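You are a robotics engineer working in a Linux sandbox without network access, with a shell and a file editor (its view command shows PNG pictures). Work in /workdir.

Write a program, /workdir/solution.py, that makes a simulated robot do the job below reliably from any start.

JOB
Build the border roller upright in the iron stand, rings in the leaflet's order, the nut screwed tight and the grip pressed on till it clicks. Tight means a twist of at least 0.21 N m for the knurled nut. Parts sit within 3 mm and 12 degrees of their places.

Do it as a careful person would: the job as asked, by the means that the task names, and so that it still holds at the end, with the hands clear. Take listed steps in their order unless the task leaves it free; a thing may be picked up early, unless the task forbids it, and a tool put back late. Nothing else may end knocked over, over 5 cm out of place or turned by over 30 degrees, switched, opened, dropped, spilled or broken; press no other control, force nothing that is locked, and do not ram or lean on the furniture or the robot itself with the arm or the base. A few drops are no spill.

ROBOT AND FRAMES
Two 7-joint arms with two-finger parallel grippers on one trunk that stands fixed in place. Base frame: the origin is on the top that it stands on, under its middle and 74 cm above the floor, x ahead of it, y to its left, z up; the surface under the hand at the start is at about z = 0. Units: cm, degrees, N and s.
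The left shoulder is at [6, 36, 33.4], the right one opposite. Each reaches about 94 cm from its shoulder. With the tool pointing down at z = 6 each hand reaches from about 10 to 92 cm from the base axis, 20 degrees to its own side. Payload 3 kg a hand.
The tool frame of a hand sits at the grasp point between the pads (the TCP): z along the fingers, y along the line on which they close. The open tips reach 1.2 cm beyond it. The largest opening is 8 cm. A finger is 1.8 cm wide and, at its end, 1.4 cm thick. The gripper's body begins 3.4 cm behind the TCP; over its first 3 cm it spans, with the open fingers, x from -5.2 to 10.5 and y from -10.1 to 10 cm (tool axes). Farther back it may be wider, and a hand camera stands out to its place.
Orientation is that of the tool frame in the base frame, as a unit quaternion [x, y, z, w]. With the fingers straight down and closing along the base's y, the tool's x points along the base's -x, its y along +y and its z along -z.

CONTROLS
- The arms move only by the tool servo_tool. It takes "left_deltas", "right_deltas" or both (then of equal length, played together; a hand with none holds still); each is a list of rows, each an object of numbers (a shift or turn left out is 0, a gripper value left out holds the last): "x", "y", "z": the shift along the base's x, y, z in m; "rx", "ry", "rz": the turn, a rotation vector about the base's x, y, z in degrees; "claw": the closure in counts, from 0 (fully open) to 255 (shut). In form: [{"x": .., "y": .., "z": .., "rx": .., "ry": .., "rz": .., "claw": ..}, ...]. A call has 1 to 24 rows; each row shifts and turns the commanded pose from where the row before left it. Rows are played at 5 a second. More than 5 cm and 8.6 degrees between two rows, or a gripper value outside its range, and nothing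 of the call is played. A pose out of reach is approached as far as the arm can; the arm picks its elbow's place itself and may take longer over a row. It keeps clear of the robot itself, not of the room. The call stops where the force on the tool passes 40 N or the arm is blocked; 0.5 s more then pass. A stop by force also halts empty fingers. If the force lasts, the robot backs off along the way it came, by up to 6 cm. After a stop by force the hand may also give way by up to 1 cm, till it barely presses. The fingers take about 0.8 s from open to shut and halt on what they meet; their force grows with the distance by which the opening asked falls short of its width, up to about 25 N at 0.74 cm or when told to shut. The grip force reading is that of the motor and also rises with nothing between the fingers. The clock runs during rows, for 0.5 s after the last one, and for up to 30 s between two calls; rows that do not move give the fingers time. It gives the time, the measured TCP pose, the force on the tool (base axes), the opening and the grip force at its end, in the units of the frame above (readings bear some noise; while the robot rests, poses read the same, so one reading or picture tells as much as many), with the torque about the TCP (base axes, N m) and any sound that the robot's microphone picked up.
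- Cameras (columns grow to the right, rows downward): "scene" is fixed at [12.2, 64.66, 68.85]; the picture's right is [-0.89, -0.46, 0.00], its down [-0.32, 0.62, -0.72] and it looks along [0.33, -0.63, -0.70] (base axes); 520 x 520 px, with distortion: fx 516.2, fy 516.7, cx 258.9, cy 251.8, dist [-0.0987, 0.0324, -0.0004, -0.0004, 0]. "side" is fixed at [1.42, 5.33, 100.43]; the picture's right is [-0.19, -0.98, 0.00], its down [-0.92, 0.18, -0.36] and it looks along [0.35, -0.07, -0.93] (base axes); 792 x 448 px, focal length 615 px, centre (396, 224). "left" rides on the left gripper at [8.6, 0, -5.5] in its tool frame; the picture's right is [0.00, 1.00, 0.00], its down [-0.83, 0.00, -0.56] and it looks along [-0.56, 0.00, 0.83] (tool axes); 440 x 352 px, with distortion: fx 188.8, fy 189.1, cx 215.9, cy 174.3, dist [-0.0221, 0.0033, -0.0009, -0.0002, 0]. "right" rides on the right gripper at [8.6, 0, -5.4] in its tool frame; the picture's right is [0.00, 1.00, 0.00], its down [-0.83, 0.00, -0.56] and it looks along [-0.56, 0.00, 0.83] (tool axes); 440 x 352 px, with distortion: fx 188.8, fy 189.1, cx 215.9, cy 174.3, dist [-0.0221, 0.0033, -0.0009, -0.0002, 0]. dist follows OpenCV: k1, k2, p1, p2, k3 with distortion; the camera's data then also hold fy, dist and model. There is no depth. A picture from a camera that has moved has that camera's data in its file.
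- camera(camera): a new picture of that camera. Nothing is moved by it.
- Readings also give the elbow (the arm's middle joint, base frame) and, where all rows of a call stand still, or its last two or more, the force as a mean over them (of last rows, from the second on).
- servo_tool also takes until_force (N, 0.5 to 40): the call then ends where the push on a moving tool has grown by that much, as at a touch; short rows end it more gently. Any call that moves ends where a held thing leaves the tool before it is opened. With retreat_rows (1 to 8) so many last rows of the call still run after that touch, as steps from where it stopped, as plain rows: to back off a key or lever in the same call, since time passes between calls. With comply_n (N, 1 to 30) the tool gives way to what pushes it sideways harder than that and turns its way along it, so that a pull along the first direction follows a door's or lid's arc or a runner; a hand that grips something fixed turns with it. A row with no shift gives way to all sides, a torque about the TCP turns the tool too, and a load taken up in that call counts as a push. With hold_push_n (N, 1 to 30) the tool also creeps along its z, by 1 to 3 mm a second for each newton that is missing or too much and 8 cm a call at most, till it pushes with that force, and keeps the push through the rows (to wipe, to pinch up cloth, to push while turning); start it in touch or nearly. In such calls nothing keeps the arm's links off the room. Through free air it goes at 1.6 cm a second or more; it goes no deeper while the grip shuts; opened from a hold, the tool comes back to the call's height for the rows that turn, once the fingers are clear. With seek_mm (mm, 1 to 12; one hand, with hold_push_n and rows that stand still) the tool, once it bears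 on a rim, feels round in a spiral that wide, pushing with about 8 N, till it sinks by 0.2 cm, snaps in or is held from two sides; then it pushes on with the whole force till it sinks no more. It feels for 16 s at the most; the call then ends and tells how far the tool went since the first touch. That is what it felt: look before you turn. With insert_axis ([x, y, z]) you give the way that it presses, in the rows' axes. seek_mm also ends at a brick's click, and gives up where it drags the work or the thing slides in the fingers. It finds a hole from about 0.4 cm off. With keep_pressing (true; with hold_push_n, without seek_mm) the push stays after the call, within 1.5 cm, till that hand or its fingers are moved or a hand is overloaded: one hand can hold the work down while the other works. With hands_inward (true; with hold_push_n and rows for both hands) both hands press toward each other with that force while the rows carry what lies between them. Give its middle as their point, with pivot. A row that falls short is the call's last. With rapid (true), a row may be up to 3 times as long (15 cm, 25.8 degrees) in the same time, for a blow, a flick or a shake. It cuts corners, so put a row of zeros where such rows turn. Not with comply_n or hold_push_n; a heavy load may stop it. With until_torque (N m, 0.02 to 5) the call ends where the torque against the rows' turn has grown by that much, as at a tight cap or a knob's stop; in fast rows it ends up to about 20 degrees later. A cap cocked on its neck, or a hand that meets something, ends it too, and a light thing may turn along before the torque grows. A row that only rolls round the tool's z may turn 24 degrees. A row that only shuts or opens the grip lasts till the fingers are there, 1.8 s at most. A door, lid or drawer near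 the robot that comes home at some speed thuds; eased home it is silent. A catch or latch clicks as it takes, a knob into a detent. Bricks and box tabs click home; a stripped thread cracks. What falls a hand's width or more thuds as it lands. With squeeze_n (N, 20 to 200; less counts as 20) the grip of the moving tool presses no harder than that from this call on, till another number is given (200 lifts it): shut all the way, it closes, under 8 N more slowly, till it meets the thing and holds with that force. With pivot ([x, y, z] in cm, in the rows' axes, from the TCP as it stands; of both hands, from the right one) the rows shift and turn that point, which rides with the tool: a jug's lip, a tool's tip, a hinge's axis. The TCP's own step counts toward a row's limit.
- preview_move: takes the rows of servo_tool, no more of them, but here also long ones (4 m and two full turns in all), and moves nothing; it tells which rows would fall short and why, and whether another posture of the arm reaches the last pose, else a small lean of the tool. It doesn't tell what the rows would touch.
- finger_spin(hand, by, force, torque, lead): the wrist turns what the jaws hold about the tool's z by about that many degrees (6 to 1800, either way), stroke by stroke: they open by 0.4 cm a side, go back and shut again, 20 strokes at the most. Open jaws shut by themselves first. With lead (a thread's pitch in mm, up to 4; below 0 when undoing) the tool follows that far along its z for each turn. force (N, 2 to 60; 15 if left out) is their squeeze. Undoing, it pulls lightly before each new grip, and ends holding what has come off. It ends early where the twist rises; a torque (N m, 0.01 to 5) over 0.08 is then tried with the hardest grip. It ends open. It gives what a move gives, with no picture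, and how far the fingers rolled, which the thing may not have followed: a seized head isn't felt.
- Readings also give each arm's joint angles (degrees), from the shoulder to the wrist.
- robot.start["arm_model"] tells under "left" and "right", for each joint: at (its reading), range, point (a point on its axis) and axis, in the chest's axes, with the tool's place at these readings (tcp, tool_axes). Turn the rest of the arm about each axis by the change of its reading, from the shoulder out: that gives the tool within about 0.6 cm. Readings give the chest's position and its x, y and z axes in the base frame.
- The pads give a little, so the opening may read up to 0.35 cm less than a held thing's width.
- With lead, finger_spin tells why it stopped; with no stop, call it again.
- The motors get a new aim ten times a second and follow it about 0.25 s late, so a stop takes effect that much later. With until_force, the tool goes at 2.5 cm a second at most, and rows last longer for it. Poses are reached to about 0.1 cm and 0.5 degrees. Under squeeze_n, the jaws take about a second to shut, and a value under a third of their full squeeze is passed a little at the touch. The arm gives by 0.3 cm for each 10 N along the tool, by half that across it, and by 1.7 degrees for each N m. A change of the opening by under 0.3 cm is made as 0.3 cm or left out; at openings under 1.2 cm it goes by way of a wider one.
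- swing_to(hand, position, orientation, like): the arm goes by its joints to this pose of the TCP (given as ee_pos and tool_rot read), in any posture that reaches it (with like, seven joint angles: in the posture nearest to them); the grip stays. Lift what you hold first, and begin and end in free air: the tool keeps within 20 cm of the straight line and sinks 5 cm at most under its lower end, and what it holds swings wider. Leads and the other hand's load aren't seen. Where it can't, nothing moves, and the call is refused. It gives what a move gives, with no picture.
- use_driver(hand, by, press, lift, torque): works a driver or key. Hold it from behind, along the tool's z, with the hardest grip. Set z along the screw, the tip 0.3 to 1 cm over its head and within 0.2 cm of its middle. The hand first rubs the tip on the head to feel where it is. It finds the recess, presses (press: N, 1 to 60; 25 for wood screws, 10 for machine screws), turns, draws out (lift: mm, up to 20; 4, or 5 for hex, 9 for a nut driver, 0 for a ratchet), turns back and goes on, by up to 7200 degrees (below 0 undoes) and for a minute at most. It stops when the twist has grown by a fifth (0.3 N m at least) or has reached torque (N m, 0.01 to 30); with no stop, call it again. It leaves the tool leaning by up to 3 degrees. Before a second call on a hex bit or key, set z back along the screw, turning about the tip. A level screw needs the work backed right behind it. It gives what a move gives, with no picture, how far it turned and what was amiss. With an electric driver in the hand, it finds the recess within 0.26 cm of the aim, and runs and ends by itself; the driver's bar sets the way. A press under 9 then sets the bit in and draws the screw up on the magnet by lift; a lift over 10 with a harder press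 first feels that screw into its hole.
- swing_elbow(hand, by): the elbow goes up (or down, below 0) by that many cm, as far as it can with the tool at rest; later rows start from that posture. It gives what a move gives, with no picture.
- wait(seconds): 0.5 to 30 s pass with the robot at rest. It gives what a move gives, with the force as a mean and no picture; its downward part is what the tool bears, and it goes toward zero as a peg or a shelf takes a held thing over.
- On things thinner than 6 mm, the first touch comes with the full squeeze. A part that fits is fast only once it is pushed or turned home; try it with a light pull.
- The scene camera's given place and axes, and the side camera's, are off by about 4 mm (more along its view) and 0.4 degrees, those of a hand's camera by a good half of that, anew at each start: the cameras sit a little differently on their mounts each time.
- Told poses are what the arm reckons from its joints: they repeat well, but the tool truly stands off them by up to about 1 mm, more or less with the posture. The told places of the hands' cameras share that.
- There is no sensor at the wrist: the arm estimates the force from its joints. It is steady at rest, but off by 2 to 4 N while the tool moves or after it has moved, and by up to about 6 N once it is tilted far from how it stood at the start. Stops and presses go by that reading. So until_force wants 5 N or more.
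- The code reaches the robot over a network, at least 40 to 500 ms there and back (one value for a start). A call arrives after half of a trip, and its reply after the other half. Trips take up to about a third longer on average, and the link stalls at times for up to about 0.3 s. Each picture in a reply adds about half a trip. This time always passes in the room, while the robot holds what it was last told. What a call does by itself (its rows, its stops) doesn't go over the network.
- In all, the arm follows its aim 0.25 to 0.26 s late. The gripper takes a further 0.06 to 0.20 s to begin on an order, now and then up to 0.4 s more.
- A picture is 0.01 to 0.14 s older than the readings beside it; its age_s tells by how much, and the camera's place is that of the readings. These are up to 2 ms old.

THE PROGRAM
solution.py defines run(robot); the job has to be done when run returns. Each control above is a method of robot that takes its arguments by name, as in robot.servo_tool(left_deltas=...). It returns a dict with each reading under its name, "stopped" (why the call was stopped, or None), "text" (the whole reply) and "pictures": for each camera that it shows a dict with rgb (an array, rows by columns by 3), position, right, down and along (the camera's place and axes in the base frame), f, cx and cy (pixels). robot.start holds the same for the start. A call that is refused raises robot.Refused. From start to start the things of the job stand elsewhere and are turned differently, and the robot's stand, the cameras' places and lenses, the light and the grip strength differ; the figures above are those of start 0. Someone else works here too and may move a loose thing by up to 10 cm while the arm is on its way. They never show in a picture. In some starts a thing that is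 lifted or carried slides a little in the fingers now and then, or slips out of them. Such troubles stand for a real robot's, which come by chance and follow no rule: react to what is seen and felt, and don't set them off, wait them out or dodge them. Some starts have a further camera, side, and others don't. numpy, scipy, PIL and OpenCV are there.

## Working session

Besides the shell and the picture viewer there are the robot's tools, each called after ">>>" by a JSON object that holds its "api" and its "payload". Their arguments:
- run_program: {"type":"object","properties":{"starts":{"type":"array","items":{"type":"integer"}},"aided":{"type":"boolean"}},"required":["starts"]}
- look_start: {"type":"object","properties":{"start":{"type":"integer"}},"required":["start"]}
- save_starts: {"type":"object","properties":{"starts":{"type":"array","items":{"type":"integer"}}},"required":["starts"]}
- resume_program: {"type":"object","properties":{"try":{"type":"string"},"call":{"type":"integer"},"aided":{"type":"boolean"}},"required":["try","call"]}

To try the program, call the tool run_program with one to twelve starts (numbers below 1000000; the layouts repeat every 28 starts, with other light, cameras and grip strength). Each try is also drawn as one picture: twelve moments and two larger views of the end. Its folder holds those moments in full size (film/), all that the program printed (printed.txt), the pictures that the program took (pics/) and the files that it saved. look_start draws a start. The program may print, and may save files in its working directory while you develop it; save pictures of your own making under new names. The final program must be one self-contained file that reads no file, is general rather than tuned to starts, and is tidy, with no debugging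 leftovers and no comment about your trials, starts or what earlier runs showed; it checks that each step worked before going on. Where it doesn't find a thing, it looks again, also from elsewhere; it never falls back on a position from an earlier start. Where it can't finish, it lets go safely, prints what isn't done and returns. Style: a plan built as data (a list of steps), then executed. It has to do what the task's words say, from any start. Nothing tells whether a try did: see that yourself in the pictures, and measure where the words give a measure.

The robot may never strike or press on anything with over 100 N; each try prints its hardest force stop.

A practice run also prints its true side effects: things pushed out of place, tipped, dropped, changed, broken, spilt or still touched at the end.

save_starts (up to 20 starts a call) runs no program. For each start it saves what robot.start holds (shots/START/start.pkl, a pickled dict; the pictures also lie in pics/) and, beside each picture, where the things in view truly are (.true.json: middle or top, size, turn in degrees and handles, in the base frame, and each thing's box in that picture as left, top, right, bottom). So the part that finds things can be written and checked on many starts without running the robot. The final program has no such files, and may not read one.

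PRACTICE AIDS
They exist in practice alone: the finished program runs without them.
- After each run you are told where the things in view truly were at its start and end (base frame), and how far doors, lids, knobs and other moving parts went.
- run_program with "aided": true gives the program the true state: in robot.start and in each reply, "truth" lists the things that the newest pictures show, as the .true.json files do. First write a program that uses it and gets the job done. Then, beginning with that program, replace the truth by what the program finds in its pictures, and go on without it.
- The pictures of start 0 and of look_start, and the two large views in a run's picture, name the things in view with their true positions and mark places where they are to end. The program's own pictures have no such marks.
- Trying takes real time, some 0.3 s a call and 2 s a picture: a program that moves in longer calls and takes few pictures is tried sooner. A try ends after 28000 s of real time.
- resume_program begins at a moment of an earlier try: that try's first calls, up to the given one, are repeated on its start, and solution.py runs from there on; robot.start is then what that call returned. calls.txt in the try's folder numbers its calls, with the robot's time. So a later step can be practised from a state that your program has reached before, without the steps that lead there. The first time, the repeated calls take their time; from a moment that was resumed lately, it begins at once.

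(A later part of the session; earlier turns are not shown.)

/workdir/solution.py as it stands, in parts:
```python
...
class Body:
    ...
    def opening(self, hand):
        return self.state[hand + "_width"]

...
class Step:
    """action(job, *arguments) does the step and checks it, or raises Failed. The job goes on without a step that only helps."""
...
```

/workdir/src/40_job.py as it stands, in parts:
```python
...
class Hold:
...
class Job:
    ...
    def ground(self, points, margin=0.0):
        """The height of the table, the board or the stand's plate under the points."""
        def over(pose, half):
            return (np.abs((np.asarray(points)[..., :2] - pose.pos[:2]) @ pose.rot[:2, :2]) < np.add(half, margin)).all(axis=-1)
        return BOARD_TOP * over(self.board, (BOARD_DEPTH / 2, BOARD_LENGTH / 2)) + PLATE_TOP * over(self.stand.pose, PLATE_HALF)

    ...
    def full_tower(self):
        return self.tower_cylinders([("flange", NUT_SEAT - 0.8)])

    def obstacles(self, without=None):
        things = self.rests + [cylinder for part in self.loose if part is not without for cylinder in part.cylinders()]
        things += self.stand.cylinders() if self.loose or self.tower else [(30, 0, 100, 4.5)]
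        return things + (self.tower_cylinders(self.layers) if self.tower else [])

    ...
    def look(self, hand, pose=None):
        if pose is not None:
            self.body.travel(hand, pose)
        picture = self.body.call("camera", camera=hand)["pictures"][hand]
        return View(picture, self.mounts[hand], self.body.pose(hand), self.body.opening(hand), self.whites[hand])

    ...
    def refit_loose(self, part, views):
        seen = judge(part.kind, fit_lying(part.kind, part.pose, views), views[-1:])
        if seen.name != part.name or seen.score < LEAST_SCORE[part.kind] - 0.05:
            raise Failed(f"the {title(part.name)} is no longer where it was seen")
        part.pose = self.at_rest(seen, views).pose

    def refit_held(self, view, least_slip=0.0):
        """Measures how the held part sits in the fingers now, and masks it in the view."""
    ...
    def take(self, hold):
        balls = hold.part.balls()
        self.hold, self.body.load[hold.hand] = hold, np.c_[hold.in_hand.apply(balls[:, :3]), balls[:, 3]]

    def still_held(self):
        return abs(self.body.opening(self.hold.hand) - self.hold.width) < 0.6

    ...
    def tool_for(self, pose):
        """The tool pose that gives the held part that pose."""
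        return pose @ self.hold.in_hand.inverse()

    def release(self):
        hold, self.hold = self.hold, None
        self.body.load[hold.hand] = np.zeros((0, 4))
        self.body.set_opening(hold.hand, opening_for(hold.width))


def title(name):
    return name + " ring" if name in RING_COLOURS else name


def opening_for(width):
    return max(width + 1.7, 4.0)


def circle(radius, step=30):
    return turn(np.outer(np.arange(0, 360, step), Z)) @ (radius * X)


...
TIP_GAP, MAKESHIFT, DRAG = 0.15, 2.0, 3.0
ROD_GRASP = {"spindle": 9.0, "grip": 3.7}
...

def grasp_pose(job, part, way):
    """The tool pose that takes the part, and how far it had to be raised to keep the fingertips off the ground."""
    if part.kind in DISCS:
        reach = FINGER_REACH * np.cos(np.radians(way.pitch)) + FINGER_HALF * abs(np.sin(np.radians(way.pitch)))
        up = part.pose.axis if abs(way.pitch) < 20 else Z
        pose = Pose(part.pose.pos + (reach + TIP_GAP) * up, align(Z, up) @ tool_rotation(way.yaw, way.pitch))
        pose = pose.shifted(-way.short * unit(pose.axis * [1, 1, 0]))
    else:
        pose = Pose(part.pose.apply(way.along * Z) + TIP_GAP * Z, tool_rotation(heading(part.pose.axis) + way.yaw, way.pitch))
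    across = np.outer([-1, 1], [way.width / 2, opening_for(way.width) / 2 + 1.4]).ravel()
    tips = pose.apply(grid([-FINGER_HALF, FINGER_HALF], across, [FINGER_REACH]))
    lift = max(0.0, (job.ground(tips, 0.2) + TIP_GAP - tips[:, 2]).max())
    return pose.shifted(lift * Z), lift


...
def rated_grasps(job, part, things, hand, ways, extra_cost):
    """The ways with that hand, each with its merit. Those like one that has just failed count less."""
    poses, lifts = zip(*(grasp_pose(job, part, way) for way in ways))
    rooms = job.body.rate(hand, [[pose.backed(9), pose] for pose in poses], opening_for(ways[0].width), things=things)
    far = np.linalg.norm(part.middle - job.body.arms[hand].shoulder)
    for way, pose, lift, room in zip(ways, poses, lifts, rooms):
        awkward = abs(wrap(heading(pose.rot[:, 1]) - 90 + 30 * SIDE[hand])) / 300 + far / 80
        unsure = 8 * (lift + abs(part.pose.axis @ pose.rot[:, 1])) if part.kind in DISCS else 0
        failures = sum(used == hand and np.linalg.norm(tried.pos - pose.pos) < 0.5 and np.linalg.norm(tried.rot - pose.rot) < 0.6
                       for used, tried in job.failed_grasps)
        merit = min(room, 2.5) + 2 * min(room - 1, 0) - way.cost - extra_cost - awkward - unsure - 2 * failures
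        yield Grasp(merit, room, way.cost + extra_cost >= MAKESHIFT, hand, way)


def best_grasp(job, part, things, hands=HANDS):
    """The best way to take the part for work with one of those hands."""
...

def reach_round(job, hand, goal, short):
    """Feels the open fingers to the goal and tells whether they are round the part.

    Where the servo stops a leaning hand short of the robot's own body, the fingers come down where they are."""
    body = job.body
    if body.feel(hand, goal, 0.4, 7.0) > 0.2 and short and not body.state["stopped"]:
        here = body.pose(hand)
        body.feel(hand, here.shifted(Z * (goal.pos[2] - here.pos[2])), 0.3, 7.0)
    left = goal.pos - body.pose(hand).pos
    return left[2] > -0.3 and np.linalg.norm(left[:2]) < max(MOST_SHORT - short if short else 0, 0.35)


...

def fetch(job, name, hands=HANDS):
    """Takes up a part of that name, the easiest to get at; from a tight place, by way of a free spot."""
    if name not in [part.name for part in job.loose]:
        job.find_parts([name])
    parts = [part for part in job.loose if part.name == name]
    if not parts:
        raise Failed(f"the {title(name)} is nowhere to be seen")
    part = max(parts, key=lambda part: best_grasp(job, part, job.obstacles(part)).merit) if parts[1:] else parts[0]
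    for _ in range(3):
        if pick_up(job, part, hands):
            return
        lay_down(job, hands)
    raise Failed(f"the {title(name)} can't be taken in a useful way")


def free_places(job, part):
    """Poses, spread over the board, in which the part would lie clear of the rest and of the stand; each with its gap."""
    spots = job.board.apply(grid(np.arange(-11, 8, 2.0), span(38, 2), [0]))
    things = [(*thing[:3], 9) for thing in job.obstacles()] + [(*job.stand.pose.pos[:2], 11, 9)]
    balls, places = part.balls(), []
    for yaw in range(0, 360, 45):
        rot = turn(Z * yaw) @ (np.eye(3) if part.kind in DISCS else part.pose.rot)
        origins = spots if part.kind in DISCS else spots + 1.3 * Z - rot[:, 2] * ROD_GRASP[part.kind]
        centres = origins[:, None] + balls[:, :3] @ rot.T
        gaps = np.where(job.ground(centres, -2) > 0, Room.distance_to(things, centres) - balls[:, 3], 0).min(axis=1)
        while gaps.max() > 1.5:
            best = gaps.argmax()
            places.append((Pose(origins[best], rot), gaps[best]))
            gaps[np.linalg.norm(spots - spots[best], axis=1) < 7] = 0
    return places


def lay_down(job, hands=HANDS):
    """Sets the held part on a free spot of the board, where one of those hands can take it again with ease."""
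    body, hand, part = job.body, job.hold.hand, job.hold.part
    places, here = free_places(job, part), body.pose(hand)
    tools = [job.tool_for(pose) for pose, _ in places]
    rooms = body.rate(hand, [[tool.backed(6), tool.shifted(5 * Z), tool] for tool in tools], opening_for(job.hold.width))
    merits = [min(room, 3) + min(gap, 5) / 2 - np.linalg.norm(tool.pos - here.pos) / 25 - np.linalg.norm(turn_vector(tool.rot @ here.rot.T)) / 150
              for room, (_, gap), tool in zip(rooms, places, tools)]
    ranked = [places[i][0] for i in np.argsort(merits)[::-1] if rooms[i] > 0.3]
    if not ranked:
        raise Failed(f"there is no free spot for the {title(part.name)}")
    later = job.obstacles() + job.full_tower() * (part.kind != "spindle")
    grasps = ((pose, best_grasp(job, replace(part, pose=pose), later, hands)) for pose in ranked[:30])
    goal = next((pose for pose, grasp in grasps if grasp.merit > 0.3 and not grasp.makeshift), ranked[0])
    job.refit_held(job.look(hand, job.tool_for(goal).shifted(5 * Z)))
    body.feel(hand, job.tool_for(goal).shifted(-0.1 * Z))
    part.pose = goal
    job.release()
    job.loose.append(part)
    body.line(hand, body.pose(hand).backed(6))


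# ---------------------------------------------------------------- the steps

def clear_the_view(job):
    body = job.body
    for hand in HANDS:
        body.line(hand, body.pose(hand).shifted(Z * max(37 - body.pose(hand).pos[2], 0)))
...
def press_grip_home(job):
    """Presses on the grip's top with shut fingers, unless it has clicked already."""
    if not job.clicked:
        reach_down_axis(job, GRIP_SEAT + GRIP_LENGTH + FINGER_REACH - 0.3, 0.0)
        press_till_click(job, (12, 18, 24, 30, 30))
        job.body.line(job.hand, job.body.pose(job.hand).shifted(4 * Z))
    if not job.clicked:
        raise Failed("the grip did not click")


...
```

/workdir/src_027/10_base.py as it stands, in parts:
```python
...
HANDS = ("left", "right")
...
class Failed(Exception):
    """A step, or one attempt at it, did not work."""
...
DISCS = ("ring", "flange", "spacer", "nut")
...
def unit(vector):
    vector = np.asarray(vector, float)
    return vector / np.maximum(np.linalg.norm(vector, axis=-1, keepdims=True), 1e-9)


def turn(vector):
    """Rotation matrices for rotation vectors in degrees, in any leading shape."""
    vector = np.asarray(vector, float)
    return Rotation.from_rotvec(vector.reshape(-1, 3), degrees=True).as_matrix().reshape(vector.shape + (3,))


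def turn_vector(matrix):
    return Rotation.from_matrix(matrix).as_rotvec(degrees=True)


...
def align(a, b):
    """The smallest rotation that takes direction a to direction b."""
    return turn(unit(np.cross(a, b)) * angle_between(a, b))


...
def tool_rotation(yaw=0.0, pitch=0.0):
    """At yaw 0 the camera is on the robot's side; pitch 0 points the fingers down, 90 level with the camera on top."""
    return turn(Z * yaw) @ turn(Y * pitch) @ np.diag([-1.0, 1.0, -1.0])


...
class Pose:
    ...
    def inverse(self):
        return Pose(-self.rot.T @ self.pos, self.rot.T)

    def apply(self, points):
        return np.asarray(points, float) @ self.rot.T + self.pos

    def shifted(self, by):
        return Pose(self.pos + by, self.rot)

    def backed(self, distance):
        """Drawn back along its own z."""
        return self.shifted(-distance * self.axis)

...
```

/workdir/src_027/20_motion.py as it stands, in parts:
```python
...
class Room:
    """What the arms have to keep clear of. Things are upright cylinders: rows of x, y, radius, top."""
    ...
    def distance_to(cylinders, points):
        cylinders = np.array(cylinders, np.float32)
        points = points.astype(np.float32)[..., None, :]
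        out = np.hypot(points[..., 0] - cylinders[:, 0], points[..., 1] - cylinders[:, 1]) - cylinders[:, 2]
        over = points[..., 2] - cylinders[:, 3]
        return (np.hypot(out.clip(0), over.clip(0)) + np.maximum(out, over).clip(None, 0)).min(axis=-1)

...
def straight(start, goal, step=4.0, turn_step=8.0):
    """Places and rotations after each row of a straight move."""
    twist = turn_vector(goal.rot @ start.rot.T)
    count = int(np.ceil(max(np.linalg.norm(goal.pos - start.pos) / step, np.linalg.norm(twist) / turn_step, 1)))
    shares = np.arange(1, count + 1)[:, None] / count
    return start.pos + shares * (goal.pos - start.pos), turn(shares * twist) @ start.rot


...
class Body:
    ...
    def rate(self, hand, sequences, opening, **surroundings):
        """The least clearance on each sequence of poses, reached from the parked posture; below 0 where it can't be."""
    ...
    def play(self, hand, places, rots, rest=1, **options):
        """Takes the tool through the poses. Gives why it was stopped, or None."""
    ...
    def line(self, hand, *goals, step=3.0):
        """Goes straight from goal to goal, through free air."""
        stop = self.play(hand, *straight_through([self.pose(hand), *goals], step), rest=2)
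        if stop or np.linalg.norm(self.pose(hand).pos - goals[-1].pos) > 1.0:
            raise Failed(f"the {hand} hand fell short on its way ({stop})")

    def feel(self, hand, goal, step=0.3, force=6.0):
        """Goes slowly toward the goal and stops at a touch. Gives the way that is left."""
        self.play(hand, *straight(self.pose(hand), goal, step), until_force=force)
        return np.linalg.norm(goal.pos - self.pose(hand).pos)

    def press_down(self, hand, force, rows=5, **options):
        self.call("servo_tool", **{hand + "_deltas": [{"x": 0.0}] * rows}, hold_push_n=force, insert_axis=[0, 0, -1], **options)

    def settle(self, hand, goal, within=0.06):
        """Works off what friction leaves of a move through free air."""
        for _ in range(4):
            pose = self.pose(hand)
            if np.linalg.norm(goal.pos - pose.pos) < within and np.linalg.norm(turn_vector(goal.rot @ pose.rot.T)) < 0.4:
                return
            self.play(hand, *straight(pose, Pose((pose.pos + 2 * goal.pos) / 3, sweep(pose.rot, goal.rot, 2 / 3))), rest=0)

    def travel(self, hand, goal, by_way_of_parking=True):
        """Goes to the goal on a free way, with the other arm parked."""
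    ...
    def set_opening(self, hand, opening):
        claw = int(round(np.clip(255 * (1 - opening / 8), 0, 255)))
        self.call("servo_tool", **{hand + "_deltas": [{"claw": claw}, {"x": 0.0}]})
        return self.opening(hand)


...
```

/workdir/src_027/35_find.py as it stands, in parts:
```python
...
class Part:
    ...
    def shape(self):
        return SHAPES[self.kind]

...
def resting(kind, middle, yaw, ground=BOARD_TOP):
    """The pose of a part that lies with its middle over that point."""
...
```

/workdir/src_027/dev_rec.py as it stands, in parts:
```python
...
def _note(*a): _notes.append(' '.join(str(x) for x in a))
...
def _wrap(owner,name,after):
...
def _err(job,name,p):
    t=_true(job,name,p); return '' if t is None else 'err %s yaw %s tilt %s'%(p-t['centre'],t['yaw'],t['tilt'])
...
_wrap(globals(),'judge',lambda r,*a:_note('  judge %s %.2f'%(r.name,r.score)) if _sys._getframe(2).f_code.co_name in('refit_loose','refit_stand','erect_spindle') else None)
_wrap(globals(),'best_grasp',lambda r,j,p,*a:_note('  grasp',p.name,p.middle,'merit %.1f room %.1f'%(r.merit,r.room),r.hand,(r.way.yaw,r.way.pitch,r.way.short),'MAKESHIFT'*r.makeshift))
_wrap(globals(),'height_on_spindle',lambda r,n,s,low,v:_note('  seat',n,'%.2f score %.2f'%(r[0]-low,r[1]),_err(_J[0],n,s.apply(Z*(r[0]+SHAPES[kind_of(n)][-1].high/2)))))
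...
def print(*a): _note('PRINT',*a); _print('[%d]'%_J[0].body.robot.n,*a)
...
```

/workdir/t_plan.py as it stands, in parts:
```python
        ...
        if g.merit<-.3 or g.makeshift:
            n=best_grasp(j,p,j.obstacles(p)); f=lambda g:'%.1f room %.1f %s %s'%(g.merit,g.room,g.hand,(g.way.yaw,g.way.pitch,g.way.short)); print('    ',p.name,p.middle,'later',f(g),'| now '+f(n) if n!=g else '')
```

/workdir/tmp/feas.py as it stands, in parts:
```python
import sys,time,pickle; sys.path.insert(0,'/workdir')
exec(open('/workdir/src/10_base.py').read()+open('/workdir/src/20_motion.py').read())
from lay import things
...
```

```bash
cd /workdir && cat src/30_sight.py src/35_find.py
```

```text
# ---------------------------------------------------------------- sight

def sample(image, pixels):
    """The image at pixel places of any leading shape."""
    flat = pixels.reshape(-1, 2).astype(np.float32)
    rows = np.resize(flat, (len(flat) // 1000 + 1, 1000, 2))
    values = cv2.remap(image, rows, None, cv2.INTER_LINEAR, borderMode=cv2.BORDER_REPLICATE)
    return values.reshape(rows.shape[0] * 1000, -1)[:len(flat)].reshape(pixels.shape[:-1] + image.shape[2:])


def edge_tensor(rgb, zoom=1):
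    """Products xx, xy, yy of the colour gradient per pixel, relative to the brightness round about."""
    red, green, blue = np.moveaxis(cv2.GaussianBlur(rgb.astype(np.float32), (0, 0), 0.7), -1, 0)
    grey = (red + green + blue) / 3
    layers = cv2.resize(np.dstack([grey, red - green, green - blue]), None, fx=zoom, fy=zoom, interpolation=cv2.INTER_CUBIC)
    level = cv2.resize(cv2.GaussianBlur(grey, (0, 0), 8) + 30, None, fx=zoom, fy=zoom)
    dx, dy = (cv2.Sobel(layers, cv2.CV_32F, *order, scale=zoom / 8) for order in ((1, 0), (0, 1)))
    return np.dstack([(dx * dx).sum(axis=2), (dx * dy).sum(axis=2), (dy * dy).sum(axis=2)]) / level[..., None] ** 2


def edge_strength(tensor, normal):
    """The gradient across an edge with that normal, less the gradient along it."""
    xx, xy, yy = np.moveaxis(tensor, -1, 0)
    across = (xx * normal[..., 0] ** 2 + 2 * xy * normal[..., 0] * normal[..., 1] + yy * normal[..., 1] ** 2).clip(0)
    return (np.sqrt(across) - np.sqrt((xx + yy - across).clip(0))).clip(0)


def credit(strength):
    return strength / (strength + 0.025)


class View:
    """A picture with its camera. mount corrects the camera's told place; what the gripper hides is masked."""
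    ZOOM = 2

    def __init__(self, picture, mount, tool, opening, white=np.ones(3)):
        left, _, right = np.linalg.svd(np.array([picture[axis] for axis in ("right", "down", "along")], float).T)
        self.told = Pose(np.array(picture["position"], float), left @ right)
        self.camera = self.told @ mount
        self.rgb = np.ascontiguousarray(picture["rgb"])
        self.focal = np.array([picture["f"], picture.get("fy", picture["f"])], float)
        self.centre = np.array([picture["cx"], picture["cy"]], float) - 0.5
        self.distortion = picture.get("dist", [0.0] * 5)
        self.tensor = edge_tensor(self.rgb, self.ZOOM)
        self.tool, self.white = tool, white
        self.free = np.pad(np.ones(np.array(self.rgb.shape[:2]) - 6, np.uint8), 3)
        for corners in gripper_outline(opening):
            self.cover(tool.apply(corners))

    def cover(self, corners):
        """Masks what a convex thing with these corners hides."""
        cv2.fillConvexPoly(self.free, cv2.convexHull(self.project(corners).round().astype(np.int32)), 0)

    def project(self, points):
        local = (points - self.camera.pos) @ self.camera.rot
        x, y = np.moveaxis((local[..., :2] / local[..., 2:].clip(0.01)).clip(-2, 2), -1, 0)
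        k1, k2, p1, p2, k3 = self.distortion
        square = x * x + y * y
        gain = 1 + square * (k1 + square * (k2 + square * k3))
        bent = [x * gain + 2 * p1 * x * y + p2 * (square + 2 * x * x), y * gain + p1 * (square + 2 * y * y) + 2 * p2 * x * y]
        return np.stack(bent, -1) * self.focal + self.centre

    def shows(self, pixels):
        return sample(self.free, pixels) > 0

    def trace(self, points, tangents):
        """Where edge samples lie in the picture, and their normals there."""
        pixels = self.project(points)
        return pixels, unit(self.project(points + 0.05 * tangents) - pixels)[..., ::-1] * [1, -1]

    def strength(self, pixels, normals):
        return edge_strength(sample(self.tensor, (pixels + 0.5) * self.ZOOM - 0.5), normals)

    def colours(self, points):
        pixels = self.project(points)
        return sample(self.rgb, pixels)[self.shows(pixels)].astype(float)

    def flatten(self, points):
        """The picture laid over a grid of points, and where it has something to show."""
        pixels = self.project(points)
        return sample(self.rgb, pixels), self.shows(pixels)

    def edges(self, shape, pose):
        """Points and tangents, in the shape's frame, of the edges that this camera would see."""
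        eye = pose.inverse().apply(self.camera.pos)
        points, tangents = visible_edges(shape, eye, 2.5 / self.focal[0])
        seen = self.shows(self.project(pose.apply(points)))
        return points[seen], tangents[seen]


def gripper_outline(opening):
    """Corners of convex pieces, in the tool frame, that cover the gripper as its own camera sees it."""
    def slab(z, depth, inner, outer):
        return [(x, y, z) for x in (-depth, depth) for y in (inner, outer)]
    pieces = [slab(-3.6, 3.0, -9, 9) + slab(-6.0, 3.0, -9, 9)]
    for side in (-1, 1):
        tip, neck, root = (slab(z, depth, side * (opening / 2 + inner), side * (opening / 2 + outer))
                           for z, depth, inner, outer in ((1.3, 1.0, -0.1, 1.5), (-0.9, 1.1, -0.1, 2.1), (-3.6, 1.3, 0.9, 3.9)))
        pieces += [tip + neck, neck + root]
    return pieces


def visible_edges(shape, eye, fineness):
    """Samples along the creases and outlines of a shape that an eye, given in the shape's frame, can see."""
    points, tangents = (np.vstack(both) for both in zip(*(edge for solid in shape for edge in solid.edges(eye, fineness))))
    rays = points[:, None] + unit(eye - points)[:, None] * np.geomspace(0.06, 16, 36)[:, None]
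    hidden = np.zeros(len(points), bool)
    for solid in shape:
        hidden |= solid.holds(rays).any(axis=1)
    return points[~hidden], tangents[~hidden]


def agreement(shape, poses, views, reference=None):
    """For each pose, how well the shape's edges lie on edges in the views: 0 to 1."""
    reference = reference or poses[len(poses) // 2]
    places, rots = np.array([pose.pos for pose in poses]), np.array([pose.rot.T for pose in poses])
    total, count = np.zeros(len(poses)), 0
    for view in views:
        points, tangents = view.edges(shape, reference)
        if len(points):
            pixels, normals = view.trace(points @ rots + places[:, None], tangents @ rots)
            total += np.where(view.shows(pixels), credit(view.strength(pixels, normals)), 0.1).sum(axis=1)
            count += len(points)
    return total / max(count, 20)


def edge_offsets(view, points, tangents, reach):
    """For each edge sample: its normal, the way in pixels to the likeliest edge nearby, and the trust in it."""
    pixels, normals = view.trace(points, tangents)
    steps = np.arange(-reach - 0.5, reach + 0.51, 0.5)
    profile = view.strength(pixels[:, None] + steps[:, None] * normals[:, None], normals[:, None])
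    before, here, after = profile[:, :-2], profile[:, 1:-1], profile[:, 2:]
    merit = np.where((here > before) & (here >= after), credit(here / 2) * np.exp(-(steps[1:-1] / reach) ** 2), 0)
    pick = np.arange(len(points)), merit.argmax(axis=1)
    fraction = (after - before)[pick] / (2 * (2 * here - before - after)[pick] + 1e-9)
    trust = np.where(merit[pick] > 0, credit(here[pick]) ** 2, 0)
    return normals, steps[1:-1][pick[1]] + 0.5 * fraction.clip(-0.5, 0.5), trust


def fit(shape, guess, views, shift, twist, axes=np.eye(3), reach=5.0, mount_slack=None, girth=0.0):
    """The pose near the guess that lays the shape's edges on those in the views.

    shift and twist tell how far the guess may be off along and about the axes. With mount_slack (cm, degrees)
    the views' common camera mount is fitted too, and the views are corrected. Light and blur make things look
    a little stouter or slimmer, so the shape's girth is fitted as well, lest that pass for nearness."""
    slack = np.r_[np.broadcast_to(shift, 3), np.broadcast_to(twist, 3), np.repeat(mount_slack or (0, 0), 3), girth] + 1e-6
    change, pose, cameras = np.zeros(13), guess, [view.camera for view in views]
    for window in np.geomspace(reach, 1.5, 7):
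        rows, misses, weights = [np.zeros((0, 13))], [], []
        for view in views:
            points, tangents = view.edges(shape, pose)
            if len(points) < 5:
                continue
            outward = (points * [1, 1, 0]) @ pose.rot.T
            points = pose.apply(points) + change[12] * outward
            normals, offsets, trust = edge_offsets(view, points, tangents @ pose.rot.T, window)
            local = (points - view.camera.pos) @ view.camera.rot
            pull = np.c_[normals, -(normals * local[:, :2]).sum(axis=1) / local[:, 2]] * view.focal[0] / local[:, 2:]
            push = pull @ view.camera.rot.T
            rows.append(np.hstack([push @ axes, np.radians(np.cross(points - pose.pos, push)) @ axes,
                                   -pull, -np.radians(np.cross(local, pull)), (push * outward).sum(axis=1, keepdims=True)]))
            misses.append(offsets)
            weights.append(trust * 4 / max(1, len(points) / 40))
        if not misses:
            break
        rows, misses, weights, step = np.vstack(rows), np.hstack(misses), np.hstack(weights), np.zeros(13)
        for _ in range(4):
            weighted = rows.T * weights / (1 + ((misses - rows @ step) / (0.35 * window)) ** 2)
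            step = np.linalg.solve(weighted @ rows + np.diag(slack ** -2), weighted @ misses - change / slack ** 2)
        change += step
        pose = Pose(guess.pos + axes @ change[:3], turn(axes @ change[3:6]) @ guess.rot)
        for view, camera in zip(views, cameras):
            view.camera = camera @ Pose(change[6:9], turn(change[9:12]))
    return pose


def grid(*ranges):
    """All combinations of the ranges' values, one to a row."""
    return np.stack(np.meshgrid(*ranges, indexing="ij"), -1).reshape(-1, len(ranges))


def span(half, step):
    return step * np.arange(-round(half / step), round(half / step) + 1)


def best_of(shape, guess, views, shifts=(np.zeros(3),), twists=(np.zeros(3),)):
    """The guess, shifted and turned by whichever of the given amounts agrees best with the views."""
    found = []
    for rot in turn(twists) @ guess.rot:
        poses = [Pose(guess.pos + shift, rot) for shift in shifts]
        scores = agreement(shape, poses, views, Pose(guess.pos, rot))
        found.append((scores.max(), poses[scores.argmax()]))
    return max(found, key=lambda entry: entry[0])[1]


# ---------------------------------------------------------------- finding the parts

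TINTS = {"red": (0.85, -0.22), "yellow": (0.22, -1.1), "green": (-0.52, -0.41), "blue": (-0.33, 0.39), "purple": (0.38, 0.48),
         "board": (0.15, -0.31), "grey": (0.0, 0.0), "pale wood": (0.1, -0.25), "dark wood": (0.33, -0.48), "brass": (0.22, -0.8)}
RING_COLOURS = ("red", "yellow", "green", "blue", "purple")
SCAN_YAWS = {"ring": range(0, 90, 22), "flange": [0], "spacer": [0], "nut": [0], "stand": range(0, 90, 4),
             "grip": range(0, 360, 10), "spindle": range(0, 360, 3)}
LEAST_SCORE = {"ring": 0.58, "flange": 0.52, "spacer": 0.52, "nut": 0.5, "stand": 0.5, "grip": 0.4, "spindle": 0.48}
GIRTH_SLACK = 0.015


def kind_of(name):
    return "ring" if name in RING_COLOURS else name


@dataclass(eq=False)
class Part:
    """name is the kind, or the colour of a ring."""
    kind: str
    name: str
    pose: Pose
    score: float = 0.0

    @property
    def shape(self):
        return SHAPES[self.kind]

    @property
    def middle(self):
        return self.pose.apply(Z * self.shape[-1].high / 2)

    def balls(self):
        """Centres, in the part's frame, and radii of balls that roughly fill it."""
        if self.kind in DISCS:
            return np.array([(0, 0, self.shape[0].high / 2, self.shape[0].size)])
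        return np.array([(0, 0, z, 1.4) for z in np.arange(1, self.shape[-1].high, 2.0)])

    def overlaps(self, other):
        mine, theirs = (part.pose.apply(part.balls()[:, :3])[:, :2] for part in (self, other))
        return np.linalg.norm(mine[:, None] - theirs, axis=2).min() < 0.7 * (self.balls()[0, 3] + other.balls()[0, 3])

    def cylinders(self):
        """Upright cylinders that cover it, as the room takes them."""
        if self.kind == "stand":
            corners = self.pose.apply(grid([-3, 3], [-3, 3], [PLATE_TOP]))
            return [(x, y, 3.3, z) for x, y, z in corners] + [(*self.pose.pos[:2], 3.3, self.pose.pos[2] + BOSS_TOP)]
        rise = self.shape[0].high / 2 + self.shape[0].size * np.sin(np.radians(self.pose.tilt)) if self.kind in DISCS else 1.4
        return [(x, y, ball[3], z + rise) for ball, (x, y, z) in zip(self.balls(), self.pose.apply(self.balls()[:, :3]))]


def resting(kind, middle, yaw, ground=BOARD_TOP):
    """The pose of a part that lies with its middle over that point."""
    if kind not in ("spindle", "grip"):
        return upright([*middle[:2], ground], yaw)
    rot = turn(Z * yaw) @ turn(Y * 90)
    height = 1.6 if kind == "spindle" else 1.3
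    return Pose(np.array([*middle[:2], ground + height]) - rot[:, 2] * SHAPES[kind][-1].high / 2, rot)


def scan(view, kind, low, high, keep, step=0.2):
    """The places between two corners where a part seen from above best matches the view: (score, middle, yaw)."""
    height = {"spindle": 2.5, "grip": 1.8}.get(kind, 1.4)
    rim = int(np.ceil(max(SHAPES[kind][-1].high / 2, 1.5 * SHAPES[kind][0].size) / step)) + 2
    xs, ys = (np.arange(a - rim * step, b + rim * step, step) for a, b in zip(low, high))
    image, shown = view.flatten(grid(xs, ys, [height]).reshape(len(xs), len(ys), 3))
    tensor, shown = edge_tensor(image), ndimage.binary_erosion(shown, iterations=2)
    ways = np.arange(0, 180, 15)
    maps = [(200 * np.where(shown, credit(edge_strength(tensor, (turn(Z * way) @ X)[1::-1])), 0.1)).astype(np.uint16) for way in ways]
    rows, columns = len(xs) - 2 * rim, len(ys) - 2 * rim
    pose = resting(kind, np.zeros(2), 0)
    points, tangents = visible_edges(SHAPES[kind], pose.inverse().apply(500 * Z), 0.0005)
    chosen = np.flatnonzero((np.abs(pose.apply(points)[:, 2] - height) < 1.2) & (np.abs(tangents @ pose.rot[2]) < 0.5))
    chosen = chosen[::len(chosen) // 70 + 1]
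    best, best_yaw = np.zeros((rows, columns), np.uint16), np.zeros((rows, columns), np.int16)
    for yaw in SCAN_YAWS[kind]:
        pose = resting(kind, np.zeros(2), yaw)
        cells = (pose.apply(points[chosen])[:, :2] / step).round().astype(int) + rim
        bins = np.round((heading(pose.rot @ tangents[chosen].T) + 90) / 15).astype(int) % len(ways)
        total = np.zeros_like(best)
        for (i, j), way in zip(cells, bins):
            total += maps[way][i:i + rows, j:j + columns]
        best_yaw[total > best] = yaw
        best = np.maximum(best, total)
    peaks = np.argwhere((best == cv2.dilate(best, np.ones((13, 13), np.uint8))) & (best > 0.3 * 200 * len(chosen)))
    found = [(best[i, j] / 200 / len(chosen), np.array([xs[i + rim], ys[j + rim]]), best_yaw[i, j]) for i, j in peaks]
    return sorted(found, key=lambda entry: -entry[0])[:keep]


def tint(colours, white=np.ones(3)):
    """Logarithms of red over green and of blue over green."""
    logs = np.log((np.asarray(colours, float) + 8) / white)
    return logs[..., ::2] - logs[..., 1:2]


def patches(kind):
    """Where a part's own colours show: points in its frame, the tints that they may have, and the tolerance."""
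    def along(low, high):
        return np.outer(np.linspace(low, high, 12), Z)

    def face(radius):
        return turn(np.outer(np.arange(0, 360, 30), Z)) @ (radius * X) + SHAPES[kind][0].high * Z

    if kind == "spindle":
        return [(along(9, 17), ["grey"], 0.3), (along(0.5, 6.5), ["dark wood"], 0.22)]
    if kind == "grip":
        return [(along(2.7, 5.1), ["dark wood"], 0.22), (grid([-0.55, 0.55], [-0.55, 0.55], [0.4, 0.9, 1.4]), ["brass"], 0.5)]
    return [{"stand": (face(4.5), ["grey"], 0.25), "ring": (face(1.6), RING_COLOURS, 0.5), "flange": (face(1.55), ["grey"], 0.22),
             "spacer": (face(1.35), ["pale wood"], 0.25), "nut": (face(1.0), ["brass"], 0.5)}[kind]]


def colour_match(kind, pose, view):
    """How like the part's colours those at the pose are, 0 to 1, and the part's name; None if too little shows."""
    likeness, name = 1.0, kind
    for points, tints, slack in patches(kind):
        colours = view.colours(pose.apply(points))
        if len(colours) < 7:
            return None
        colour = np.median(colours, axis=0)
        miss, nearest = min((np.linalg.norm(tint(colour, view.white) - TINTS[name]), name) for name in tints)
        glaring = np.median(colour) > 235 and kind != "ring"
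        likeness *= max(0.9 * glaring, 1 / (1 + (miss / slack) ** 4))
        name = nearest if kind == "ring" else kind
    return likeness, name


def judge(kind, pose, views):
    """The part at that pose, scored by its edges and its colours in the two best views."""
    matches = [(view, colour_match(kind, pose, view)) for view in views]
    entries = sorted(((agreement(SHAPES[kind], [pose], [view])[0] * match[0], match[1]) for view, match in matches if match))[-2:]
    return Part(kind, entries[-1][1], pose, np.mean([score for score, _ in entries])) if entries else Part(kind, kind, pose)


def clear_views(kind, pose, views):
    """The views in which nothing seems to hide the part."""
    scores = [judge(kind, pose, [view]).score for view in views]
    return [view for view, score in zip(views, scores) if score >= 0.6 * max(scores)]


def pivoted_fit(shape, guess, height, views, shift, twist, axes=np.eye(3), reach=4.0, shifts=None, twists=None):
    """A fit that turns the shape about the point at that height on its axis, after a search if one is given."""
    shape, pose = [solid.raised(-height) for solid in shape], guess.backed(-height)
    if shifts is not None:
        pose = best_of(shape, pose, views, shifts @ axes.T, (np.zeros((1, 3)) if twists is None else twists) @ axes.T)
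    return fit(shape, pose, views, shift, twist, axes, reach, girth=GIRTH_SLACK).backed(height)


def fit_lying(kind, guess, views, slack=0.5):
    """The pose of a loose part, from a rough guess."""
    shape = SHAPES[kind]
    if kind == "stand":
        return fit(shape, guess, views, (slack, slack, 0.05), (0, 0, 5))
    if kind not in DISCS:
        axes = np.array([unit(np.cross(guess.axis, Z)), unit(guess.axis * [1, 1, 0]), Z]).T
        return pivoted_fit(shape, guess, shape[-1].high / 2, views, (slack, slack, 0.2), (2, 3 * (kind == "spindle"), 6), axes)
    pose = fit(shape, guess, views, (slack, slack, 0.2), (6, 6, 0), reach=4, girth=GIRTH_SLACK)
    if kind == "ring":
        pose = best_of(shape, pose, views, twists=np.outer(span(42, 6), pose.axis))
        pose = fit(shape, pose, views, 0.1, (3, 3, 6), reach=2, girth=GIRTH_SLACK)
    return pose


def detect(views, wanted, low, high, ground, known=()):
    """The best-matching parts between two corners, no more of each name than wanted, apart from the known ones.

    ground gives the height of the surface at a point, or None where no part can lie."""
    candidates = []
    for kind in sorted({kind_of(name) for name in wanted}):
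        count = sum(kind_of(name) == kind for name in wanted)
        spots = [(*spot, view) for view in views for spot in scan(view, kind, low, high, count + 9)]
        guesses = [(judge(kind, resting(kind, middle, yaw, ground(middle)), [view]), view)
                   for _, middle, yaw, view in spots if ground(middle) is not None]
        tried = []
        for guess, view in sorted(guesses, key=lambda entry: -entry[0].score):
            if len(tried) < count + 6 and all(np.linalg.norm(guess.middle - other) > 1.5 for other in tried):
                tried.append(guess.middle)
                pose = fit_lying(kind, guess.pose, [view])
                candidates.append(judge(kind, fit_lying(kind, pose, clear_views(kind, pose, views), 0.2), views))
    found, missing = [], list(wanted)
    for part in sorted(candidates, key=lambda part: LEAST_SCORE[part.kind] - part.score):
        if part.name in missing and part.score > LEAST_SCORE[part.kind] and not any(part.overlaps(other) for other in [*known, *found]):
            missing.remove(part.name)
            found.append(part)
    return found


def find_board(views, near):
    """The board, which lies under the given point with its length across the robot's front."""
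    shape, pose = SHAPES["board"], upright([*near[:2], BOARD_TOP])
    pose = best_of(shape, pose, views, np.outer(span(12, 0.25), X), np.outer(span(5, 0.5), Z))
    pose = best_of(shape, pose, views, np.outer(span(30, 0.25), pose.rot[:, 1]))
    return fit(shape, pose, views, (0.5, 0.5, 0), (0, 0, 1))


def find_leaflet(views, board):
    """The sheet that leans behind the board, with x to the reader's right and y up the page."""
    rot = board.rot @ turn(-90 * Z) @ turn(X * (90 - LEAFLET_LEAN))
    foot = board.apply([BOARD_DEPTH / 2 + 3.6, 0, LEAFLET_LEDGE - BOARD_TOP])
    shape, guess = SHAPES["leaflet"], Pose(foot + rot[:, 1] * LEAFLET_HEIGHT / 2, rot)
    pose = best_of(shape, guess, views, grid(span(2.1, 0.3), span(16, 0.3), [0]), np.outer(span(3, 1), Z))
    return fit(shape, pose, views, (0.5, 0.5, 0.05), (0.2, 0.2, 2))


def read_order(view, sheet):
    """The rings' colours in the order of the leaflet's steps 4 to 8, and how far the next best reading lags behind."""
    costs = []
    for step in range(3, 8):
        corner = np.array([-10.05 + 10.05 * (step % 4), 11.75 - 8.75 * (step // 4), 0])
        tints = []
        for offset in ([-1.05, -0.9, 0], [-5.05, -5.45, 0]):
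            paper = view.colours(sheet.apply(corner + offset + grid(span(2, 0.2), span(1.2, 0.2), [0])))
            ring = view.colours(sheet.apply(corner + offset + grid(span(0.9, 0.1), span(0.6, 0.1), [0])))
            if len(ring) < 200:
                return None, 0.0
            shades = tint(ring, np.median(paper[paper.sum(axis=1) >= np.percentile(paper.sum(axis=1), 60)], axis=0) + 8)
            tints.append(shades[np.argsort(np.linalg.norm(shades, axis=1))[-len(ring) // 4:]].mean(axis=0))
        costs.append([1 - unit(np.mean(tints, axis=0)) @ unit(TINTS[colour]) for colour in RING_COLOURS])
    readings = sorted((np.array(costs)[range(5), order].sum(), order) for order in permutations(range(5)))
    return [RING_COLOURS[i] for i in readings[0][1]], readings[1][0] - 2 * readings[0][0]


def fit_held(kind, expected, view):
    """Where a part sits in the hand, and the fit's score. It may have slid or swung between the pads."""
    shape, tool, swing = SHAPES[kind][:3 if kind == "grip" else None], view.tool, 3 if kind in DISCS else 1.5
    guess, height = tool @ expected, float(expected.inverse().pos[2].clip(0, SHAPES[kind][-1].high))
    search = {"shifts": grid(span(1.2, 0.15), [0], span(0.9, 0.15)), "twists": np.outer(span(24, 2 * swing), Y)}
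    poses = [pivoted_fit(shape, guess, height, [view], (0.15, 0.04, 0.12), (0.7, swing, 0.7), tool.rot, **extra) for extra in ({}, search)]
    scores = [agreement(shape, [pose], [view])[0] for pose in poses]
    pose = poses[int(scores[1] > scores[0] + 0.03)]
    if kind == "ring":
        turned = best_of(shape, pose, [view], twists=np.outer(span(42, 3), pose.axis))
        gain = np.diff(agreement(shape, [pose], [view]).tolist() + agreement(shape, [turned], [view]).tolist())
        pose = turned if gain > 0.02 else pose
    return tool.inverse() @ pose, max(scores)


def tower_shape(layers):
    """The spindle from its collar up, with the parts on it, which are given as (name, height over its foot)."""
    threaded = [replace(solid, bore=0.0).raised(height) for name, height in layers for solid in SHAPES[kind_of(name)]]
    return [*SHAPES["spindle"][2:], *threaded]


def fit_tower(layers, guess, views, slack=0.15):
    """The standing spindle's pose, taken mostly from its upper end, and the fit's score."""
    shape = tower_shape(layers)
    shifts = grid(span(slack * 2, 0.1), span(slack * 2, 0.1), [0])
    pose = pivoted_fit(shape, guess, SPINDLE_LENGTH - 1, views, (slack, slack, 0.04), (0.3, 0.3, 1), reach=3, shifts=shifts)
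    return pose, agreement(shape, [pose], views)[0]


def height_on_spindle(name, spindle, lowest, view):
    """How high over the spindle's foot a threaded part sits, and the match's score."""
    kind = kind_of(name)
    shape = [replace(solid, bore=0.0) for solid in SHAPES[kind]]
    found = []
    for height in np.arange(lowest - 0.6, SPINDLE_LENGTH + 0.3, 0.3):
        match = colour_match(kind, spindle.backed(-height), view)
        if match and match[1] == name and match[0] > 0.3:
            pose = fit(shape, spindle.backed(-height), [view], (0.06, 0.06, 0.2), (1, 1, 0), reach=2.5)
            found.append((agreement(shape, [pose], [view])[0] * match[0], pose.pos[2] - spindle.pos[2]))
    return max(found, default=(0.0, lowest))[::-1]
```

```bash
cd /workdir && python - <<'E'
p='src/40_job.py'; s=open(p).read()
def rep(a,b,n=1):
    global s
    assert s.count(a)==n,(s.count(a),a)
    s=s.replace(a,b)
rep('''        up = part.pose.axis if abs(way.pitch) < 20 else Z
        pose = Pose(part.pose.pos + (reach + TIP_GAP) * up, align(Z, up) @ tool_rotation(way.yaw, way.pitch))
        pose = pose.shifted(-way.short * unit(pose.axis * [1, 1, 0]))
''','''        up = part.pose.axis if abs(way.pitch) < 20 else Z
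        base = part.pose.pos if way.width else part.pose.apply(part.shape[0].high * Z)
        pose = Pose(base + (reach + TIP_GAP) * up, align(Z, up) @ tool_rotation(way.yaw, way.pitch))
        pose = pose.shifted(way.short * backward(pose))
''')
rep("[way.width / 2, opening_for(way.width) / 2 + 1.4]","[way.width / 2, way.opening / 2 + 1.4]")
rep('''def grasp_pose(job, part, way):''','''def backward(pose):
    """The level direction away from where a leaning tool points."""
    return -unit(pose.axis * [1, 1, 0])


def grasp_pose(job, part, way):''')
rep('''    rooms = job.body.rate(hand, [[pose.backed(9), pose] for pose in poses], opening_for(ways[0].width), things=things)
    far = np.linalg.norm(part.middle - job.body.arms[hand].shoulder)
    for way, pose, lift, room in zip(ways, poses, lifts, rooms):
''','''    drags = [DRAG * backward(pose) * (not way.width) for way, pose in zip(ways, poses)]
    rooms = job.body.rate(hand, [[pose.backed(9), pose, pose.shifted(drag)] for pose, drag in zip(poses, drags)], ways[0].opening, things=things)
    far = np.linalg.norm(part.middle - job.body.arms[hand].shoulder)
    for way, pose, lift, drag, room in zip(ways, poses, lifts, drags, rooms):
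        rim = part.middle + drag + circle(part.shape[0].size + 0.2)
        if drag.any() and (job.ground(rim).max() > part.pose.pos[2] + 0.3 or Room.distance_to(things, rim).min() < 0):
            continue
''')
a=s.index("def reach_round("); b=s.index("def fetch(")
s=s[:a]+'''def reach_part(job, part, hands):
    """Brings the fingers to the part in the best way there is, measuring it twice on the way in. Gives that grasp."""
    body, grasp = job.body, best_grasp(job, part, job.obstacles(part), hands)
    if grasp.room < -0.5:
        raise Failed(f"there is no room to take the {title(part.name)}")
    job.hand, hand, way = grasp.hand, grasp.hand, grasp.way

    def aim():
        return grasp_pose(job, part, way)[0]

    job.failed_grasps.append((hand, aim()))
    body.set_opening(hand, way.opening)
    views = [job.look(hand, aim().backed(9))]
    job.refit_loose(part, views)
    body.line(hand, aim().backed(4))
    job.refit_loose(part, views + [job.look(hand)])
    body.settle(hand, aim().backed(4), 0.1)
    if body.feel(hand, aim(), 0.4, 7.0) > 0.2 and way.short and not body.state["stopped"]:
        # The servo has halted a leaning hand short of the robot's own body: come down from there.
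        body.feel(hand, body.pose(hand).shifted(Z * (aim().pos - body.pose(hand).pos)), 0.3, 7.0)
    left = aim().pos - body.pose(hand).pos
    if left[2] < -0.3 or np.linalg.norm(left[:2]) > 0.4:
        body.line(hand, aim().backed(6))
        raise Failed(f"something is in the way of the fingers at the {title(part.name)}")
    return grasp


def drag_back(job, part):
    """Presses the fingertips on the disc below them and draws it back along the ground."""
    body, hand = job.body, job.hand
    drag = DRAG * backward(body.pose(hand))
    body.press_down(hand, 8)
    body.play(hand, *straight(body.pose(hand), body.pose(hand).shifted(drag), 0.3), hold_push_n=8, insert_axis=[0, 0, -1])
    part.pose = part.pose.shifted(drag)
    body.ease_off(hand, 3.0)


def pick_up(job, part, hands=HANDS):
    """Takes the part and lifts it. Tells whether it is held well enough to work with."""
    body = job.body
    for _ in range(3):
        grasp = reach_part(job, part, hands)
        if grasp.way.width:
            break
        drag_back(job, part)
    else:
        raise Failed(f"the {title(part.name)} can't be got out of its corner")
    hand, pose = grasp.hand, body.pose(grasp.hand)
    in_hand = pose.inverse() @ part.pose
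    body.set_opening(hand, 0.0)
    job.take(Hold(hand, part, in_hand.shifted(-Y * in_hand.apply(Z * grasp.way.along)[1]), grasp.way.width))
    if not job.still_held():
        job.release()
        body.line(hand, pose.backed(6))
        raise Failed(f"the fingers missed the {title(part.name)}")
    job.loose.remove(part)
    job.failed_grasps.pop()
    body.line(hand, pose.backed(6).shifted(1.5 * Z), step=1.5)
    return not grasp.makeshift


'''+s[b:]
rep('''    """Poses, spread over the board, in which the part would lie clear of the rest and of the stand; each with its gap."""''',
'''    """Poses, spread over the board and tilted as it lay, in which the part is clear of the rest and of the stand; each with its gap."""''')
rep('''        rot = turn(Z * yaw) @ (np.eye(3) if part.kind in DISCS else part.pose.rot)
        origins = spots if part.kind in DISCS else spots + 1.3 * Z - rot[:, 2] * ROD_GRASP[part.kind]
''','''        rot = turn(Z * yaw) @ part.pose.rot
        origins = spots + (Z * part.shape[0].size * np.sin(np.radians(part.pose.tilt)) if part.kind in DISCS
                           else 1.3 * Z - rot[:, 2] * ROD_GRASP[part.kind])
''')
a=s.index("def lay_down("); b=s.index("# ---------------------------------------------------------------- the steps")
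s=s[:a]+'''def lay_down(job, hands=HANDS):
    """Sets the held part on a free spot of the board where one of those hands can take it again with ease, or else back where it was."""
    body, hand, part = job.body, job.hold.hand, job.hold.part

    def settled(pose):
        return replace(part, pose=resting(part.kind, pose.pos, pose.yaw, float(job.ground(pose.pos))) if part.kind in DISCS else pose)

    places, here = free_places(job, part), body.pose(hand)
    tools = [job.tool_for(pose) for pose, _ in places]
    rooms = body.rate(hand, [[tool.backed(6), tool.shifted(5 * Z), tool] for tool in tools], opening_for(job.hold.width))
    merits = [min(room, 3) + min(gap, 5) / 2 - np.linalg.norm(tool.pos - here.pos) / 25 - np.linalg.norm(turn_vector(tool.rot @ here.rot.T)) / 150
              for room, (_, gap), tool in zip(rooms, places, tools)]
    ranked = [places[i][0] for i in np.argsort(merits)[::-1] if rooms[i] > 0.3] or [part.pose]
    later = job.obstacles() + job.full_tower() * (part.kind != "spindle")
    grasps = ((pose, best_grasp(job, settled(pose), later, hands)) for pose in ranked[:30])
    goal = next((pose for pose, grasp in grasps if grasp.merit > 0.3 and not grasp.makeshift), ranked[0])
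    body.travel(hand, job.tool_for(goal).shifted(5 * Z))
    if part.kind not in DISCS:
        job.refit_held(job.look(hand))
    body.feel(hand, job.tool_for(goal).shifted(-0.1 * Z))
    part.pose = settled(goal).pose
    job.release()
    job.loose.append(part)
    body.line(hand, body.pose(hand).backed(6))


'''+s[b:]
rep("job.body.line(job.hand, job.body.pose(job.hand).shifted(4 * Z))","job.body.ease_off(job.hand, 5.0)")
open(p,'w').write(s)
p='src/20_motion.py'; s=open(p).read()
rep('''    def settle(self''','''    def ease_off(self, hand, height):
        """Rises from a press; the first of the way only takes the load off."""
        self.play(hand, *straight(self.pose(hand), self.pose(hand).shifted(height * Z), 1.0), rest=2)

    def settle(self''')
open(p,'w').write(s)
E
sed -i "s/(r.way.yaw,r.way.pitch,r.way.short),'MAKESHIFT'/(r.way.yaw,r.way.pitch,r.way.short,r.way.width),'MAKESHIFT'/" src/dev_rec.py
sed -i "s/g.way.short)/g.way.short,g.way.width)/g" t_plan.py t_mc.py
./build.sh; (python t_plan.py "range(0,14)" > tmp/p1.txt & python t_plan.py "range(14,28)" > tmp/p2.txt; wait); cat tmp/p1.txt tmp/p2.txt | grep -v socket | grep -v "grip" | cut -c1-150; grep -c socket tmp/p1.txt tmp/p2.txt
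```

```text
1926 solution.py
     blue [46.9 -6.4  1.2] later -1.6 room 0.7 right (30, 35, 0, 4.55) | now 1.7 room 3.4 right (15, 0, 0, 4.55)
     purple [ 20.1 -44.4   1.2] later -1.0 room 1.5 right (30, 48, 0.4, 4.55) 
     spacer [ 8.1 24.2  0.4] later -2.4 room 1.4 left (-60, 55, 0.6, 0.0) 
     spacer [ 17.2 -28.9   1. ] later -1.5 room 2.0 right (15, 50, 0.6, 0.0) | now -1.0 room 1.5 right (30, 48, 0.4, 3.5)
     nut [50.6 -7.5  1.1] later -2.6 room 0.3 right (0, 18, 0, 2.9) | now 1.2 room 2.1 right (0, 0, 0, 2.9)
     spacer [20.6 30.2  0.7] later -1.4 room 1.2 left (0, 48, 0.4, 3.5) 
     spacer [21.  30.8  0.8] later -1.3 room 1.3 left (0, 48, 0.4, 3.5) 
     spacer [46.6  0.6  1. ] later -1.1 room 0.9 left (-30, 35, 0, 3.5) | now 1.7 room 2.7 left (-30, 0, 0, 3.5)
     spacer [ 23.5 -41.    1. ] later -1.8 room 1.6 left (-135, -30, 0.3, 3.5) 
     blue [49.4  7.5  1.2] later -1.4 room 0.7 left (0, 18, 0, 4.55) | now 1.6 room 2.5 left (0, 0, 0, 4.55)
     spacer [13.6 25.6  0.4] later -1.5 room 2.0 left (-60, 50, 0.6, 0.0) | now -1.5 room 2.0 left (-45, 50, 0.6, 0.0)
     spacer [49.8  1.6  1. ] later -1.4 room 0.7 left (0, 18, 0, 3.5) | now 1.6 room 2.5 left (0, 0, 0, 3.5)
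     spacer [ 21.7 -31.8   0.9] later -0.7 room 1.9 left (0, 35, 0, 3.5) 
     spacer [50.2  0.9  1. ] later -1.1 room 0.8 left (0, 18, 0, 3.5) | now 1.6 room 2.5 left (-15, 0, 0, 3.5)
     spacer [46.4 -1.5  1. ] later -0.6 room 1.1 right (30, 35, 0, 3.5) | now 1.3 room 2.2 right (15, 0, 0, 3.5)
     nut [49.9 -3.3  1.1] later -0.4 room 1.0 right (0, 18, 0, 2.9) | now 1.6 room 2.5 right (15, 0, 0, 2.9)
     spacer [ 48.1 -12.7   1. ] later -2.2 room 0.4 right (-15, 18, 0, 3.5) | now 1.8 room 3.4 right (30, 0, 0, 3.5)
     purple [ 20.6 -44.9   1.2] later -1.0 room 1.5 right (30, 48, 0.4, 4.55) 
     red [8.9 6.  0.6] later -1.2 room 1.4 right (30, 48, 0.4, 4.55) 
     flange [ 22.4 -35.5   1. ] later -0.8 room 1.4 left (45, 35, 0, 4.3) 
     spacer [16.9 25.7  1. ] later -1.1 room 1.5 left (0, 48, 0.4, 3.5) 
     spacer [ 20.7 -32.5   0.7] later -1.4 room 1.2 right (0, 48, 0.4, 3.5) 
     spacer [12.3 26.   0.4] later -2.8 room 1.0 left (-75, 55, 0.6, 0.0) 
tmp/p1.txt:14
tmp/p2.txt:14
```

```bash
cd /workdir && cat > src/dev_test.py <<'E'

_wrap(globals(),'drag_back',lambda r,j,p:_note('  dragged',p.middle,_err(j,p.name,p.middle)))
def _hard(job):
    for part in [p for p in job.loose if p.kind in DISCS and best_grasp(job,p,job.obstacles(p)).makeshift]:
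        for _ in range(3):
            ok=pick_up(job,part); print('picked',part.name,ok,job.body.opening(job.hand))
            lay_down(job)
            if ok: break
_plan=build_plan
def build_plan(): return _plan()[:5]+[Step('hard',_hard,attempts=3),_plan()[-1]]
E
cat src/[0-9]*.py src/dev_rec.py src/dev_test.py > solution.py
```

```text
(no output)
```

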